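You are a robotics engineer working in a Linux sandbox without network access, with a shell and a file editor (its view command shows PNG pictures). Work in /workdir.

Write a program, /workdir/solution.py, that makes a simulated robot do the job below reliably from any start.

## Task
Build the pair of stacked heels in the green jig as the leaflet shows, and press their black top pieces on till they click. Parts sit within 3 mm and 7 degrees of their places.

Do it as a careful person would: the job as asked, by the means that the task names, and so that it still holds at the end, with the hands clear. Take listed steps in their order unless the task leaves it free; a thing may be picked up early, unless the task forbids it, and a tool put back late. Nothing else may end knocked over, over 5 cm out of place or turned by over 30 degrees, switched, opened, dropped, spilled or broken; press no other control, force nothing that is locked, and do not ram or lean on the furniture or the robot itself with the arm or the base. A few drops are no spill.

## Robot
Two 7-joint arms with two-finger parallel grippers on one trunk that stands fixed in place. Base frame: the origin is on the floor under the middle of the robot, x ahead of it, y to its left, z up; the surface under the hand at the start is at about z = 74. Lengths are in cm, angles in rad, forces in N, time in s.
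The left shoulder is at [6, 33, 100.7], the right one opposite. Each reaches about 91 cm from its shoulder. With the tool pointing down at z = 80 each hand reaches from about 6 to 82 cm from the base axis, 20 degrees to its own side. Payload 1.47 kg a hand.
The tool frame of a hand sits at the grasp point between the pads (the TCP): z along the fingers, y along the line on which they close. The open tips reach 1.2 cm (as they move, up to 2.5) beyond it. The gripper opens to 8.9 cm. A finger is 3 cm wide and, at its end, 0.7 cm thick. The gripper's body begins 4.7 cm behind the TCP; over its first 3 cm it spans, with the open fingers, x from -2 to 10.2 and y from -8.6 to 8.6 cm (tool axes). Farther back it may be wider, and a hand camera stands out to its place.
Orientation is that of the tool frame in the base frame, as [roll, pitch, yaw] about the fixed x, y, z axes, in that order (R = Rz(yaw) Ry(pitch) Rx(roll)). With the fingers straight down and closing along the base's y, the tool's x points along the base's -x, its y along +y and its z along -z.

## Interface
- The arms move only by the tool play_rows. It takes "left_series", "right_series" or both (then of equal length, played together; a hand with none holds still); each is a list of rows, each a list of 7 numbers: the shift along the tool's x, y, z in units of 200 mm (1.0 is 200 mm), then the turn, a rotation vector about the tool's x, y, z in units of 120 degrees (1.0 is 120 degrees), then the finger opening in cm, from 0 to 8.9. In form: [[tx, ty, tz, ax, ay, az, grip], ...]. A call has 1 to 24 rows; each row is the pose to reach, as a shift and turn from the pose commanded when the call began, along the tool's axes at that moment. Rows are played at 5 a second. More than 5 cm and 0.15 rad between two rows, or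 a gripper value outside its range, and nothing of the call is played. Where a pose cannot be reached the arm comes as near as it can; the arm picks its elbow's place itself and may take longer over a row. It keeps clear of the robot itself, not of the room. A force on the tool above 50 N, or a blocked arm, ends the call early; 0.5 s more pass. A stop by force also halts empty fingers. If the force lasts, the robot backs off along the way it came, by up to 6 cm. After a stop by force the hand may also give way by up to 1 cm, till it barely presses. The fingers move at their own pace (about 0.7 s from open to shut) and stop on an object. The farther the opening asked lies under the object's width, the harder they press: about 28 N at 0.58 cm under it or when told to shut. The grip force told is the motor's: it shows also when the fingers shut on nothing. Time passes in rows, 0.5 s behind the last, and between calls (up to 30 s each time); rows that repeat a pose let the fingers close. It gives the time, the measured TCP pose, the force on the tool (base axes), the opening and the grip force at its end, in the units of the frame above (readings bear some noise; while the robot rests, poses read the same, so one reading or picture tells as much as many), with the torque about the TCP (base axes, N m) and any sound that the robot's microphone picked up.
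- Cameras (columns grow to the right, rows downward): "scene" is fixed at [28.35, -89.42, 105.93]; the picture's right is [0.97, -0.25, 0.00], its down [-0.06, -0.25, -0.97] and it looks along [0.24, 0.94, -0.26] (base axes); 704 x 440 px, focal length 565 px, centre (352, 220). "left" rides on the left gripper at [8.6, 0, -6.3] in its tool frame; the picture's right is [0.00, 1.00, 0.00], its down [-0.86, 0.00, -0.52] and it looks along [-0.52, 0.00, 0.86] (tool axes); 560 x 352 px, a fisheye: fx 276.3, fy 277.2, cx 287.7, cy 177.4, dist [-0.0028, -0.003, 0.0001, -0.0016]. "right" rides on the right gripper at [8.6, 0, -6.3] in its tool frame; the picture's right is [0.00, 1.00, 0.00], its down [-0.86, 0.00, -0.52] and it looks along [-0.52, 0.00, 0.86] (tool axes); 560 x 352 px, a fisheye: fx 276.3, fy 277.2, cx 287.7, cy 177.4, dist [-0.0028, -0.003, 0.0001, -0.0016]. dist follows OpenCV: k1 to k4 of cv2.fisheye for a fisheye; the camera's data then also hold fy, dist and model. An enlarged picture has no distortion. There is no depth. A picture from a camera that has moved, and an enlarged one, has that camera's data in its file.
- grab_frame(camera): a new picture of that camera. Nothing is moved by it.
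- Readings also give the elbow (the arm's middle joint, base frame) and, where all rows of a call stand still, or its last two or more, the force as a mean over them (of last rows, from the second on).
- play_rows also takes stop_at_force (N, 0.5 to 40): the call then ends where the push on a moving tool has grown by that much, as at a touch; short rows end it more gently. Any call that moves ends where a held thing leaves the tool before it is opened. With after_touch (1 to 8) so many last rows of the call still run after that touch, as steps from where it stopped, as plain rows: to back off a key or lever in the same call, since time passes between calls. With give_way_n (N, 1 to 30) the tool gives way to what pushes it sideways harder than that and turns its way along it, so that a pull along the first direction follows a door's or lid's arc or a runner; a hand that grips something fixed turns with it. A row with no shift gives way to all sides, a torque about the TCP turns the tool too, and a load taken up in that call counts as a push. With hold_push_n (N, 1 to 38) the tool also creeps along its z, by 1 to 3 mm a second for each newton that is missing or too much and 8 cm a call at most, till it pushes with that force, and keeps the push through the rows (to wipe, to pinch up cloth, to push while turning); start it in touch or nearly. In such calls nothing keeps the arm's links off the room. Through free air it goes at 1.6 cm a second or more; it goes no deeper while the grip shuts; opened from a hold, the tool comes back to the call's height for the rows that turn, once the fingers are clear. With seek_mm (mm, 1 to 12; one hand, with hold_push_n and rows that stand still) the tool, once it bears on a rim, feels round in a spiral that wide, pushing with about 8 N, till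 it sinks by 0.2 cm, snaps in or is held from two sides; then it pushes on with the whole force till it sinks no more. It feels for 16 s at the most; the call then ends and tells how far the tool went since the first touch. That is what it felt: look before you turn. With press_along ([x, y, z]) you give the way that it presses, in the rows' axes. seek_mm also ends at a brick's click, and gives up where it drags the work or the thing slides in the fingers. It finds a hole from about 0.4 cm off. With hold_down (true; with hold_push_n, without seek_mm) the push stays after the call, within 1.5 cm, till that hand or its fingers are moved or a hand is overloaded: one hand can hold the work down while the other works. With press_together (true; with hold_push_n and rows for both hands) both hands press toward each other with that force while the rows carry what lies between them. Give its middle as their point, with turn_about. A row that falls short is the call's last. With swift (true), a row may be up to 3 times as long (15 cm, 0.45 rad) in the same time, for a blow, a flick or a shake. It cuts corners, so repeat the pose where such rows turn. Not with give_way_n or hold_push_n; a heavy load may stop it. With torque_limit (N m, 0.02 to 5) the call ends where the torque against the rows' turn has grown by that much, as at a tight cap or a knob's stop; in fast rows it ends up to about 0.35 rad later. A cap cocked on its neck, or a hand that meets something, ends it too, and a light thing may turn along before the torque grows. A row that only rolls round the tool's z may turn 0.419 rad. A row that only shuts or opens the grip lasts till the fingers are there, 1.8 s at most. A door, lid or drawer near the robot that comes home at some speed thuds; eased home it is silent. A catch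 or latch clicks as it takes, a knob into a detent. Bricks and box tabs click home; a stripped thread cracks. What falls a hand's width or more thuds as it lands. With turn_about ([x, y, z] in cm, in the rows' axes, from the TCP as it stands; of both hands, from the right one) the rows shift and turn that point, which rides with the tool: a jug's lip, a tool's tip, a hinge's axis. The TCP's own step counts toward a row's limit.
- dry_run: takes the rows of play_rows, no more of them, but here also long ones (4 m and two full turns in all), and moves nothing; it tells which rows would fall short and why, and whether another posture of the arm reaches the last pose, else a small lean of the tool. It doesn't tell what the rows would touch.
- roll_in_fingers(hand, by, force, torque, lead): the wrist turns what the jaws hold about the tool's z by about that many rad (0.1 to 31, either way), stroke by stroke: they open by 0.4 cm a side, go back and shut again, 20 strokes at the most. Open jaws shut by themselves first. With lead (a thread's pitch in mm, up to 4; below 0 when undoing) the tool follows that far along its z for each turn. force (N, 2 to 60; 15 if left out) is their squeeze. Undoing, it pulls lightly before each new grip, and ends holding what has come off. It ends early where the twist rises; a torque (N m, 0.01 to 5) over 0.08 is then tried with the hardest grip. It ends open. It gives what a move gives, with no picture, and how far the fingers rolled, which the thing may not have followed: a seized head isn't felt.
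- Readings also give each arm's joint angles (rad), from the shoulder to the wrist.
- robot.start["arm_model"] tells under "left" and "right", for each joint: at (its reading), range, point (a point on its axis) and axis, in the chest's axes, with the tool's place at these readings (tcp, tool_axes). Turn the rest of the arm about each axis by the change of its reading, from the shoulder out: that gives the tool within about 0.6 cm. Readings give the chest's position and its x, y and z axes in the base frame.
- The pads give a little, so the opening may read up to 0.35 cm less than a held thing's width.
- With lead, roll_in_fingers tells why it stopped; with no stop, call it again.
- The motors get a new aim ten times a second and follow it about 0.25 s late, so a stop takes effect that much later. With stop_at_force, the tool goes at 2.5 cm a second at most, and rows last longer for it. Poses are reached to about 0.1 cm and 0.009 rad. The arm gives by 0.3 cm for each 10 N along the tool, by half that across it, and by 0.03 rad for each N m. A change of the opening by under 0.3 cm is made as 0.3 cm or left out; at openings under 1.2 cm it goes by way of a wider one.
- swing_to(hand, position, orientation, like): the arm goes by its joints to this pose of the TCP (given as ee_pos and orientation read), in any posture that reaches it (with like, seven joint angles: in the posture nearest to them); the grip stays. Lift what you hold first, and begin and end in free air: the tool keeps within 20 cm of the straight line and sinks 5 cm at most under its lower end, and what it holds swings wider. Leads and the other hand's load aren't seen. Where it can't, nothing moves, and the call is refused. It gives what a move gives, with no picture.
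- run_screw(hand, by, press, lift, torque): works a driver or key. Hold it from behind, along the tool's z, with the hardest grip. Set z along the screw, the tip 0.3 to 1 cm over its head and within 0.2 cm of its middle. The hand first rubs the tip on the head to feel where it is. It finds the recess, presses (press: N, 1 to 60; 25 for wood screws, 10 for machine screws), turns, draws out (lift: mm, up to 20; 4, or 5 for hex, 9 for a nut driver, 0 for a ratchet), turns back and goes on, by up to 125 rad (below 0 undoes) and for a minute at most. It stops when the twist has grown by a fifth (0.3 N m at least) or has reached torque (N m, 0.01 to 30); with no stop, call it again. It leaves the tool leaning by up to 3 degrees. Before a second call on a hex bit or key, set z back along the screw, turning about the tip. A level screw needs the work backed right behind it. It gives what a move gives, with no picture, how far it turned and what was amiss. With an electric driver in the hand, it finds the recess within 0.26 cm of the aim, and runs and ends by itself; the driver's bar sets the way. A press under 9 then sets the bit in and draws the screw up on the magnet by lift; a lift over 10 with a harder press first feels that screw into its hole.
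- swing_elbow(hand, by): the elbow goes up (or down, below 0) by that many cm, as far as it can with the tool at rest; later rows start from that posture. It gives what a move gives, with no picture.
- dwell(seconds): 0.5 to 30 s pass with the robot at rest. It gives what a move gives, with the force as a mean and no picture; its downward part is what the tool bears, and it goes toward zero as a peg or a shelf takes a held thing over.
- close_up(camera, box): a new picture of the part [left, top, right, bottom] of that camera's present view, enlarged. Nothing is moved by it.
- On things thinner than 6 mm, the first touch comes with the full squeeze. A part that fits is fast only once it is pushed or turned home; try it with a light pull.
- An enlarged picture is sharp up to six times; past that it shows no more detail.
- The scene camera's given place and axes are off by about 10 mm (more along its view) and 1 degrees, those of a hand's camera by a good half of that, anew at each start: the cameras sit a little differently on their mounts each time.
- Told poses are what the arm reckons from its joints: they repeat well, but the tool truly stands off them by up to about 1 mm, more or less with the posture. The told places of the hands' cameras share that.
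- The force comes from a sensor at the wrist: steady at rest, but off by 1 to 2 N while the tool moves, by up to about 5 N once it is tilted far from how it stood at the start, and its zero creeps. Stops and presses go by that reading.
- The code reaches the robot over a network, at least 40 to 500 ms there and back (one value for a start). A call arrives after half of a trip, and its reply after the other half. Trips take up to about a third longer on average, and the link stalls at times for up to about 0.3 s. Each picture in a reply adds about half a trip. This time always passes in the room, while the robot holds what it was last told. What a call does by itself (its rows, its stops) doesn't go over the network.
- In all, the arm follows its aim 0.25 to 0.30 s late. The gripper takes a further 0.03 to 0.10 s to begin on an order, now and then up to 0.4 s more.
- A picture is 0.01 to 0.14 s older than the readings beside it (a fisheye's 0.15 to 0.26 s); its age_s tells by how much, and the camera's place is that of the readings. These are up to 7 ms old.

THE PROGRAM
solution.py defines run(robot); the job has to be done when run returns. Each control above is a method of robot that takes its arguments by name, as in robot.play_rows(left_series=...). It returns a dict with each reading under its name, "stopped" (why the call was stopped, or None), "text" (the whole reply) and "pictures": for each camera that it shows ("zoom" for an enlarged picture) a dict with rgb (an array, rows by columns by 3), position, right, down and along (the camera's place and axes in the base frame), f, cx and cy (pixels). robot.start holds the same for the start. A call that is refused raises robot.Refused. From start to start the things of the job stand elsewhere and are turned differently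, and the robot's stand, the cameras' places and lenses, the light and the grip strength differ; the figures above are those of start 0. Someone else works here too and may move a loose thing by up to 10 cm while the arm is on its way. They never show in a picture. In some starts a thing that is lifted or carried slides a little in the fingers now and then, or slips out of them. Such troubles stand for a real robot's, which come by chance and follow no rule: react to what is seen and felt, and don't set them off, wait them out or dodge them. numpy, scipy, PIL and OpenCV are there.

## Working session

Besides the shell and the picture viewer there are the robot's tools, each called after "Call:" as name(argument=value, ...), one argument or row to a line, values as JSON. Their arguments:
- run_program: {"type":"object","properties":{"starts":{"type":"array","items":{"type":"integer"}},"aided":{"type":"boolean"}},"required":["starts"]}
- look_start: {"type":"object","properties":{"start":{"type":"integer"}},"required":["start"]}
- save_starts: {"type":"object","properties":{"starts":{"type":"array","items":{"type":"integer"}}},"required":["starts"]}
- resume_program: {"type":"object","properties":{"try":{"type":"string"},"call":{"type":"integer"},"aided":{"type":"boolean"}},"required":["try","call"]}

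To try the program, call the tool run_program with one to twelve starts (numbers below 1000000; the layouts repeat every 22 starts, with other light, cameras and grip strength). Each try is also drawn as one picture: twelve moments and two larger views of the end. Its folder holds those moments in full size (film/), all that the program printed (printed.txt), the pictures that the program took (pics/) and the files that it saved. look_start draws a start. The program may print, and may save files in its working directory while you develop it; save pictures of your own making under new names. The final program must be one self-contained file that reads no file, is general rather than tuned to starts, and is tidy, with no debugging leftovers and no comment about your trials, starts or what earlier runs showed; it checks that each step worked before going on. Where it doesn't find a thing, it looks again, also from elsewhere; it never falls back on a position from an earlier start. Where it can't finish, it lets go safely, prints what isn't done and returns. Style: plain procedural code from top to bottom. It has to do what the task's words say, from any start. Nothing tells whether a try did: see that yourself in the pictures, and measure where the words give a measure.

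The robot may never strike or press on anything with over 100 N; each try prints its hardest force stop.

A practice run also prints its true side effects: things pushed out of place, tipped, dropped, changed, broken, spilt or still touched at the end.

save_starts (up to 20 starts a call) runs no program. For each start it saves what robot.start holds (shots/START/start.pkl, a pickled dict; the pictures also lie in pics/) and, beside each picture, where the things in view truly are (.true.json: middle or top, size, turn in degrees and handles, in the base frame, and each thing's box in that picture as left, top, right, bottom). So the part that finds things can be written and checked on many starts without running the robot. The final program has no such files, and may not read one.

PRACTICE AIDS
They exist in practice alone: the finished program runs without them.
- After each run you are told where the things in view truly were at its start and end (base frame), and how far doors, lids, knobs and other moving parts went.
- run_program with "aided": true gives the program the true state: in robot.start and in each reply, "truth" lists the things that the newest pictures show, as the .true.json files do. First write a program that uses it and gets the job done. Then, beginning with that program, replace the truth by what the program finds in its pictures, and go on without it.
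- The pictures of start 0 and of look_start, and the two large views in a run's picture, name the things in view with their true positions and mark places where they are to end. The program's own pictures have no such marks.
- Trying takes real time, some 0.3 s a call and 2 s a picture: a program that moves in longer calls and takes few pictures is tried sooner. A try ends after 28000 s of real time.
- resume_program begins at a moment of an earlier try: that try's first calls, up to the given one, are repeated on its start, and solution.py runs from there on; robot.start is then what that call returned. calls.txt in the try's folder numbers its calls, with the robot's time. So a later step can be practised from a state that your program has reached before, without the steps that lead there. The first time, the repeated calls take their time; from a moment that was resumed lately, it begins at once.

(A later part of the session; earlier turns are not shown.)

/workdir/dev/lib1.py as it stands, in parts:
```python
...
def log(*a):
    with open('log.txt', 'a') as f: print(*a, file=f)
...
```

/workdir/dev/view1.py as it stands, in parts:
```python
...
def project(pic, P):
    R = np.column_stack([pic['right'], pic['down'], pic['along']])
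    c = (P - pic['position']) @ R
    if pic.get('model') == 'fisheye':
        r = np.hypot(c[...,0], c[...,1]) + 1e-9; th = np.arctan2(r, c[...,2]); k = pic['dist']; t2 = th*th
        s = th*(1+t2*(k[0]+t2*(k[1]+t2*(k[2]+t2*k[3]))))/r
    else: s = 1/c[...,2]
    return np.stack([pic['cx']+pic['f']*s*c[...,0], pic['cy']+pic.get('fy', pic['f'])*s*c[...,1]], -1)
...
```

View /tmp/a.png

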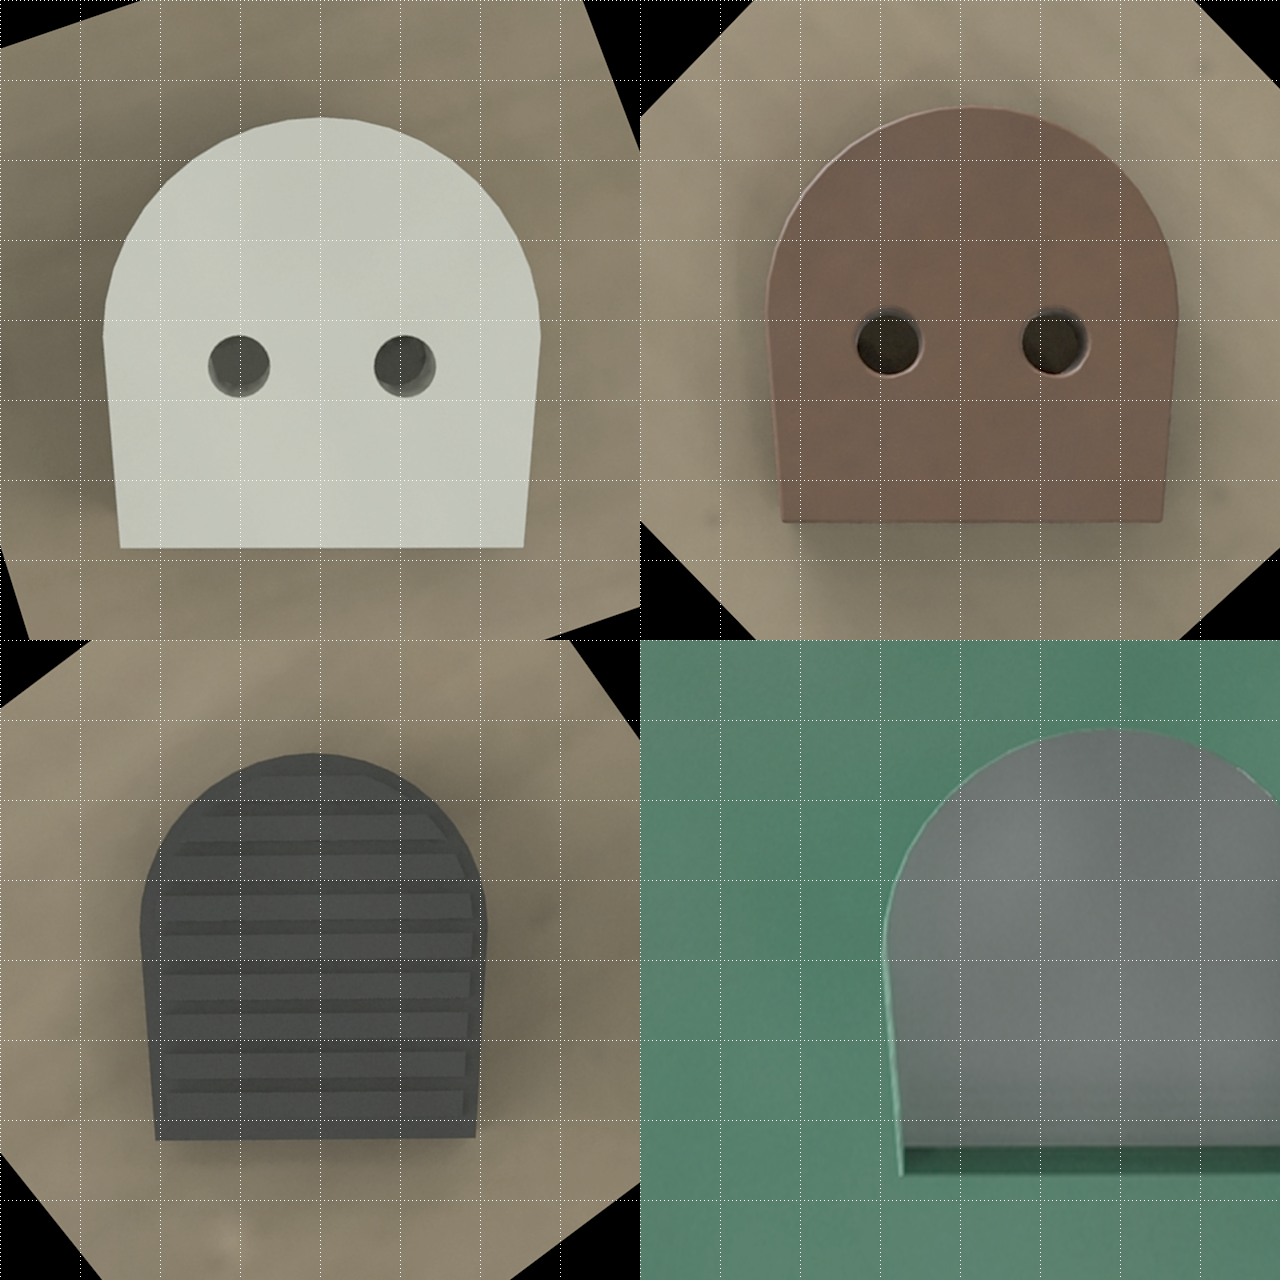

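```bash
cd /workdir && cat > dev/geo2.py <<'EOF'
import pickle, numpy as np, cv2, sys
from PIL import Image
from scipy.optimize import least_squares
from scipy.spatial.transform import Rotation as Rot
from scipy.ndimage import map_coordinates, gaussian_filter1d
sh=pickle.load(open(sys.argv[1] if len(sys.argv)>1 else 'runs/005_start22/shots.pkl','rb'))
def rotv(v): return Rot.from_rotvec(v).as_matrix()
def cam(pic, c):
    R=np.column_stack([pic['right'],pic['down'],pic['along']])
    return pic['position']+R@c[:3], R@rotv(c[3:6])
def proj(pic,c,P):
    p,R=cam(pic,c); q=(P-p)@R
    return np.array([pic['cx'],pic['cy']])+pic['f']*(1+c[6])*q[:,:2]/q[:,2:]
def dshape(r,w,L):
    t=(np.arange(8)+.5)/8*0.84+0.08; a=np.linspace(0.08,np.pi-0.08,24); f=(np.arange(16)+.5)/16*.9+.05
    P=np.vstack([np.c_[w+(r-w)*t,-L+L*t], np.c_[r*np.cos(a),r*np.sin(a)], np.c_[-r+(r-w)*t,-L*t], np.c_[-w+2*w*f,-L+0*f]])
    s=np.array([L,-(r-w)])/np.hypot(L,r-w)
    N=np.vstack([np.tile(s,(8,1)),np.c_[np.cos(a),np.sin(a)],np.tile(s*[-1,1],(8,1)),np.tile([0,-1],(16,1))])
    return P,N
def circ(c,r,n=16):
    a=np.arange(n)*2*np.pi/n; N=np.c_[np.cos(a),np.sin(a)]; return c+r*N,N
def box(a,b,m=1.2):
    t=np.linspace(-1,1,24); u=np.linspace(-1,1,12)
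    P=np.vstack([np.c_[(a-m)*t,b+0*t],np.c_[(a-m)*t,-b+0*t],np.c_[a+0*u,(b-m)*u],np.c_[-a+0*u,(b-m)*u]])
    return P,np.vstack([np.tile([0,1],(24,1)),np.tile([0,-1],(24,1)),np.tile([1,0],(12,1)),np.tile([-1,0],(12,1))])
V=dict(c0=0,c1=0,c2=-.8,c3=0,c4=0,c5=0,c6=0, jx=61,jy=2.1,jz=75.5,jyaw=-90,ja=12.5,jb=5.5,js=6,jr=3.0,jw=2.78,jL=2.9,jd=.5,joy=0.0,
  seatx=49.1,seaty=-31.6,seatz=75.5,seatyaw=-109,seatr=2.9,seatw=2.68,seatL=2.8,seath=1.1,seathy=-.4,seathr=.41,seatt=1.5,
  brownx=42,browny=-15.3,brownz=75,brownyaw=136,brownr=2.75,brownw=2.54,brownL=2.8,brownh=1.1,brownhy=-.4,brownhr=.43,brownt=1,
  redx=49.45,redy=-43.2,redz=75,redyaw=-79,redr=2.45,redw=2.27,redL=2.8,redh=1.1,redhy=-.4,redhr=.43,redt=1,
  tanx=64.9,tany=-38.15,tanz=75,tanyaw=-131,tanr=2.6,tanw=2.4,tanL=2.8,tanh=1.1,tanhy=-.4,tanhr=.43,tant=1,
  topx=78.6,topy=-23.45,topz=74.95,topyaw=53,topr=2.3,topw=2.13,topL=2.8,topt=.95)
def model(v,tag,cp,vis=None):
    k='j' if tag=='jig' else tag
    R=rotv([0,0,np.radians(v[k+'yaw'])]); o=np.array([v[k+'x'],v[k+'y'],v[k+'z']]); c=R.T@(cp-o)
    if tag=='jig':
        P,N=box(v['ja'],v['jb']); P=P+[0,v['joy']]; Q,M=dshape(v['jr'],v['jw'],v['jL'])
        P=np.vstack([P,Q+[v['js'],0],Q-[v['js'],0]]); N=np.vstack([N,-M,-M]); pk=np.arange(len(P))>=72
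        face=((c[:2]-P)*N).sum(1)>0 if vis is None else vis
        z=np.where(face,-v['jd'],0); ok=~face|pk
    else:
        P,N=dshape(v[k+'r'],v[k+'w'],v[k+'L']); n=len(P)
        if tag!='top':
            for s in (1,-1):
                Q,M=circ([s*v[k+'h'],v[k+'hy']],v[k+'hr']); P=np.vstack([P,Q]); N=np.vstack([N,-M])
        face=(((c[:2]-P)*N).sum(1)>0)&(np.arange(len(P))<n) if vis is None else vis
        z=np.where(face,-v[k+'t'],0); ok=np.ones(len(P),bool)
    return np.c_[P,z]@R.T+o, np.c_[-N[:,1],N[:,0],0*z]@R.T, ok, face
def measure(s,v,L):
    c=np.array([v['c%d'%i] for i in range(7)]); pic=s['pic']
    P,T,ok,vis=model(v,s['tag'],cam(pic,c)[0]); u=proj(pic,c,P); t=proj(pic,c,P+.01*T)-u; t/=np.linalg.norm(t,axis=1)[:,None]; n=np.c_[t[:,1],-t[:,0]]
    d=np.arange(-L-3,L+3.1,.5); g=u[:,None,None]+d[None,:,None,None]*n[:,None,None]+np.array([-2,0,2])[None,None,:,None]*t[:,None,None]-.5
    im=pic['rgb'].astype(float)
    if s['tag']=='jig': im=(100*(im[...,1]-im[...,0])/(im[...,1]+im[...,0]+10))[...,None]
    pr=np.stack([map_coordinates(im[...,k],[g[...,1],g[...,0]],order=1,mode='nearest').mean(2) for k in range(im.shape[2])],-1)
    G=np.linalg.norm(gaussian_filter1d(pr,1.6,axis=1,order=1),axis=2)[:,6:-6]; d=d[6:-6]
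    i=np.clip(G.argmax(1),1,len(d)-2); r=np.arange(len(u)); a,b,e=G[r,i-1],G[r,i],G[r,i+1]
    off=d[i]+.5*np.clip((a-e)/(2*(a-2*b+e)-1e-9),-1,1)
    ok&=(u>5).all(1)&(u<555).all(1)&(b>1.0)&(abs(off)<L-.6)
    return u+off[:,None]*n,n,ok,vis
use=[s for s in sh if s['tag'] in('jig','seat','brown','red','tan','top')]
keys=list(V); v=dict(V)
for it,L in enumerate((25,18,12,8,5,3,3)):
    ms=[measure(s,v,L) for s in use]
    free=[k for k in keys if (it>=2 or k[0] in 'cj' or k[-1] in 'x' or k.endswith('yaw') or k in('seaty','browny','redy','tany','topy'))]
    def res(x):
        w=dict(v); w.update(zip(free,x[:len(free)])); c=np.array([w['c%d'%i] for i in range(7)]); out=[]
        for j,(s,(m,n,ok,vis)) in enumerate(zip(use,ms)):
            P=model(w,s['tag'],np.zeros(3),vis)[0]+x[len(free)+3*j:len(free)+3*j+3]
            out.append(((proj(s['pic'],c,P)-m)*n).sum(1)[ok])
        return np.concatenate(out+[x[len(free):]/.012,[c[6]*(1e4 if len(sys.argv)>2 else 1)]])
    r=least_squares(res,np.r_[[v[k] for k in free],np.zeros(3*len(use))],loss='soft_l1',f_scale=L/8,x_scale='jac',max_nfev=8)
    v.update(zip(free,r.x)); print(L,np.median(abs(r.fun)),len(r.fun))
print(' '.join('%s=%.3f'%(k,x) if k[0]!='c' else '%s=%.4f'%(k,x) for k,x in v.items()))
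print('view offsets rms',r.x[len(free):].reshape(-1,3).std(0), abs(r.x[len(free):]).max())
EOF
time python3 dev/geo2.py
```

```text
25 1.6314204740629235 1933
18 0.4138365416766267 2406
12 0.23589739855163688 2542
8 0.21841959681880463 2544
5 0.19906161120675242 2536
3 0.18165408544239653 2502
3 0.16909478296824804 2517
c0=-0.1367 c1=-0.1114 c2=-0.9231 c3=0.0011 c4=0.0055 c5=-0.0005 c6=-0.0021 jx=61.141 jy=0.066 jz=75.414 jyaw=-89.901 ja=12.531 jb=5.414 js=6.004 jr=3.016 jw=2.778 jL=2.902 jd=0.424 joy=0.013 seatx=48.914 seaty=-31.482 seatz=75.501 seatyaw=-108.934 seatr=2.896 seatw=2.670 seatL=2.795 seath=1.098 seathy=-0.395 seathr=0.409 seatt=1.495 brownx=41.950 browny=-15.223 brownz=74.956 brownyaw=136.120 brownr=2.727 brownw=2.507 brownL=2.776 brownh=1.098 brownhy=-0.382 brownhr=0.434 brownt=0.975 redx=49.446 redy=-43.052 redz=74.927 redyaw=-78.713 redr=2.422 redw=2.231 redL=2.809 redh=1.101 redhy=-0.419 redhr=0.437 redt=0.991 tanx=64.805 tany=-38.123 tanz=74.946 tanyaw=-131.372 tanr=2.587 tanw=2.394 tanL=2.796 tanh=1.099 tanhy=-0.403 tanhr=0.438 tant=0.926 topx=78.533 topy=-23.368 topz=75.031 topyaw=53.547 topr=2.295 topw=2.115 topL=2.794 topt=1.034
view offsets rms [0.0133184  0.00857901 0.01439365] 0.05039927205473937
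real	0m54.327s
user	0m53.735s
sys	0m0.249s
```

```bash
cd /workdir
cat > dev/col.py <<'EOF'
import pickle, numpy as np, cv2, sys, json
sys.path.insert(0,'dev')
from view1 import project
np.set_printoptions(precision=2,suppress=True,linewidth=150)
D={}
for st in range(12):
    sh=pickle.load(open(f'runs/004_start{st}/shots.pkl','rb'))
    for s in sh:
        pic=s['pic']; im=cv2.GaussianBlur(pic['rgb'].astype(np.float32),(0,0),1)
        for t in s['truth']:
            k={5.8:'seat',5.5:'brown',5.2:'tan',4.9:'red',4.6:'top',10.0:'holder'}.get(t['size'][0]) if t['name'][:4] in('heel','top ','dowe') else None
            c=np.array(t['centre'])
            if k is None or np.hypot(*(c-pic['position'])[:2])>30: continue
            u=project(pic,c)
            if u[1]>215 or u[1]<25: continue
            a=np.arange(24)*np.pi/12
            def samp(r,z):
                uv=project(pic,np.c_[c[0]+r*np.cos(a),c[1]+r*np.sin(a),a*0+z]).round().astype(int)
                return np.median(im[uv[:,1].clip(0,351),uv[:,0].clip(0,559)],0)
            ins=samp(1.5,t['foot_top_z'][1]); out=np.median([samp(r,74) for r in (6,7,8)],0)
            l=np.log((ins+3)/(out+3)); D.setdefault(k,[]).append([l.mean(),l[0]-l[1],l[1]-l[2]])
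            lo=np.log(out+3); D.setdefault('table',[]).append([lo.mean(),lo[0]-lo[1],lo[1]-lo[2]])
for k,v in D.items():
    v=np.array(v); print(k,len(v),'med',np.median(v,0),'min',v.min(0),'max',v.max(0),'sd',v.std(0))
# leaflet: corners in scene picture of start 0 (zoom 1)
j=json.load(open('runs/002_start0/pics/001_zoom.json'))
R=np.column_stack([j['right'],j['down'],j['along']]); p=np.array(j['position'])
ray=lambda u,v: R@[(u-j['cx'])/j['f'],(v-j['cy'])/j['f'],1]
hit=lambda u,v,z: p+ray(u,v)*(z-p[2])/ray(u,v)[2]
a,b=hit(197,293,74),hit(473,427,74); print('foot',a,b,np.linalg.norm(a-b)); e=(a-b)/np.linalg.norm(a-b)
for f,(u,v) in((a,(343,35)),(b,(693,58))):
    r=ray(u,v); t=((f-p)@e)/(r@e); print('top',p+t*r-f)
print('stand',hit(680,403,74)-b)
EOF
python3 dev/col.py; python3 - <<'EOF'
from PIL import Image
import pickle
sh=pickle.load(open('/workdir/runs/005_start22/shots.pkl','rb'))
W=Image.new('RGB',(1500,600))
W.paste(Image.open('/workdir/runs/003_start0/pics/066_zoom.png').crop((100,260,220,460)).resize((360,600),Image.BICUBIC),(0,0))
W.paste(Image.fromarray(sh[21]['pic']['rgb']).crop((100,130,460,490)).resize((570,570),Image.BICUBIC),(360,0))
W.paste(Image.fromarray(sh[23]['pic']['rgb']).crop((100,130,460,490)).resize((570,570),Image.BICUBIC),(930,0))
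W.save('/tmp/a.png')
EOF
```

```text
tan 47 med [0.12 0.17 0.29] min [-0.11  0.14  0.19] max [0.28 0.29 0.34] sd [0.06 0.03 0.03]
table 270 med [4.24 0.2  0.34] min [ 3.95 -0.02  0.26] max [4.68 0.26 0.43] sd [0.14 0.03 0.03]
top 45 med [-0.98 -0.14 -0.2 ] min [-1.09 -0.16 -0.24] max [-0.63 -0.1  -0.16] sd [0.08 0.01 0.02]
red 44 med [-0.48  0.63 -0.14] min [-0.6   0.08 -0.21] max [-0.13  0.71  0.01] sd [0.09 0.1  0.03]
brown 43 med [-0.57  0.18  0.  ] min [-0.69  0.08 -0.13] max [-0.4   0.23  0.06] sd [0.05 0.02 0.03]
seat 49 med [ 0.7  -0.14 -0.18] min [ 0.62 -0.16 -0.2 ] max [ 0.84 -0.1  -0.13] sd [0.06 0.01 0.01]
holder 42 med [0.29 0.07 0.14] min [0.14 0.05 0.09] max [0.33 0.19 0.16] sd [0.04 0.02 0.01]
foot [90.09 32.64 74.  ] [ 90.74 -12.88  74.  ] 45.5276558960515
top [15.57  0.22 27.59]
top [15.31  0.22 27.33]
stand [19.97  0.82  0.  ]
```

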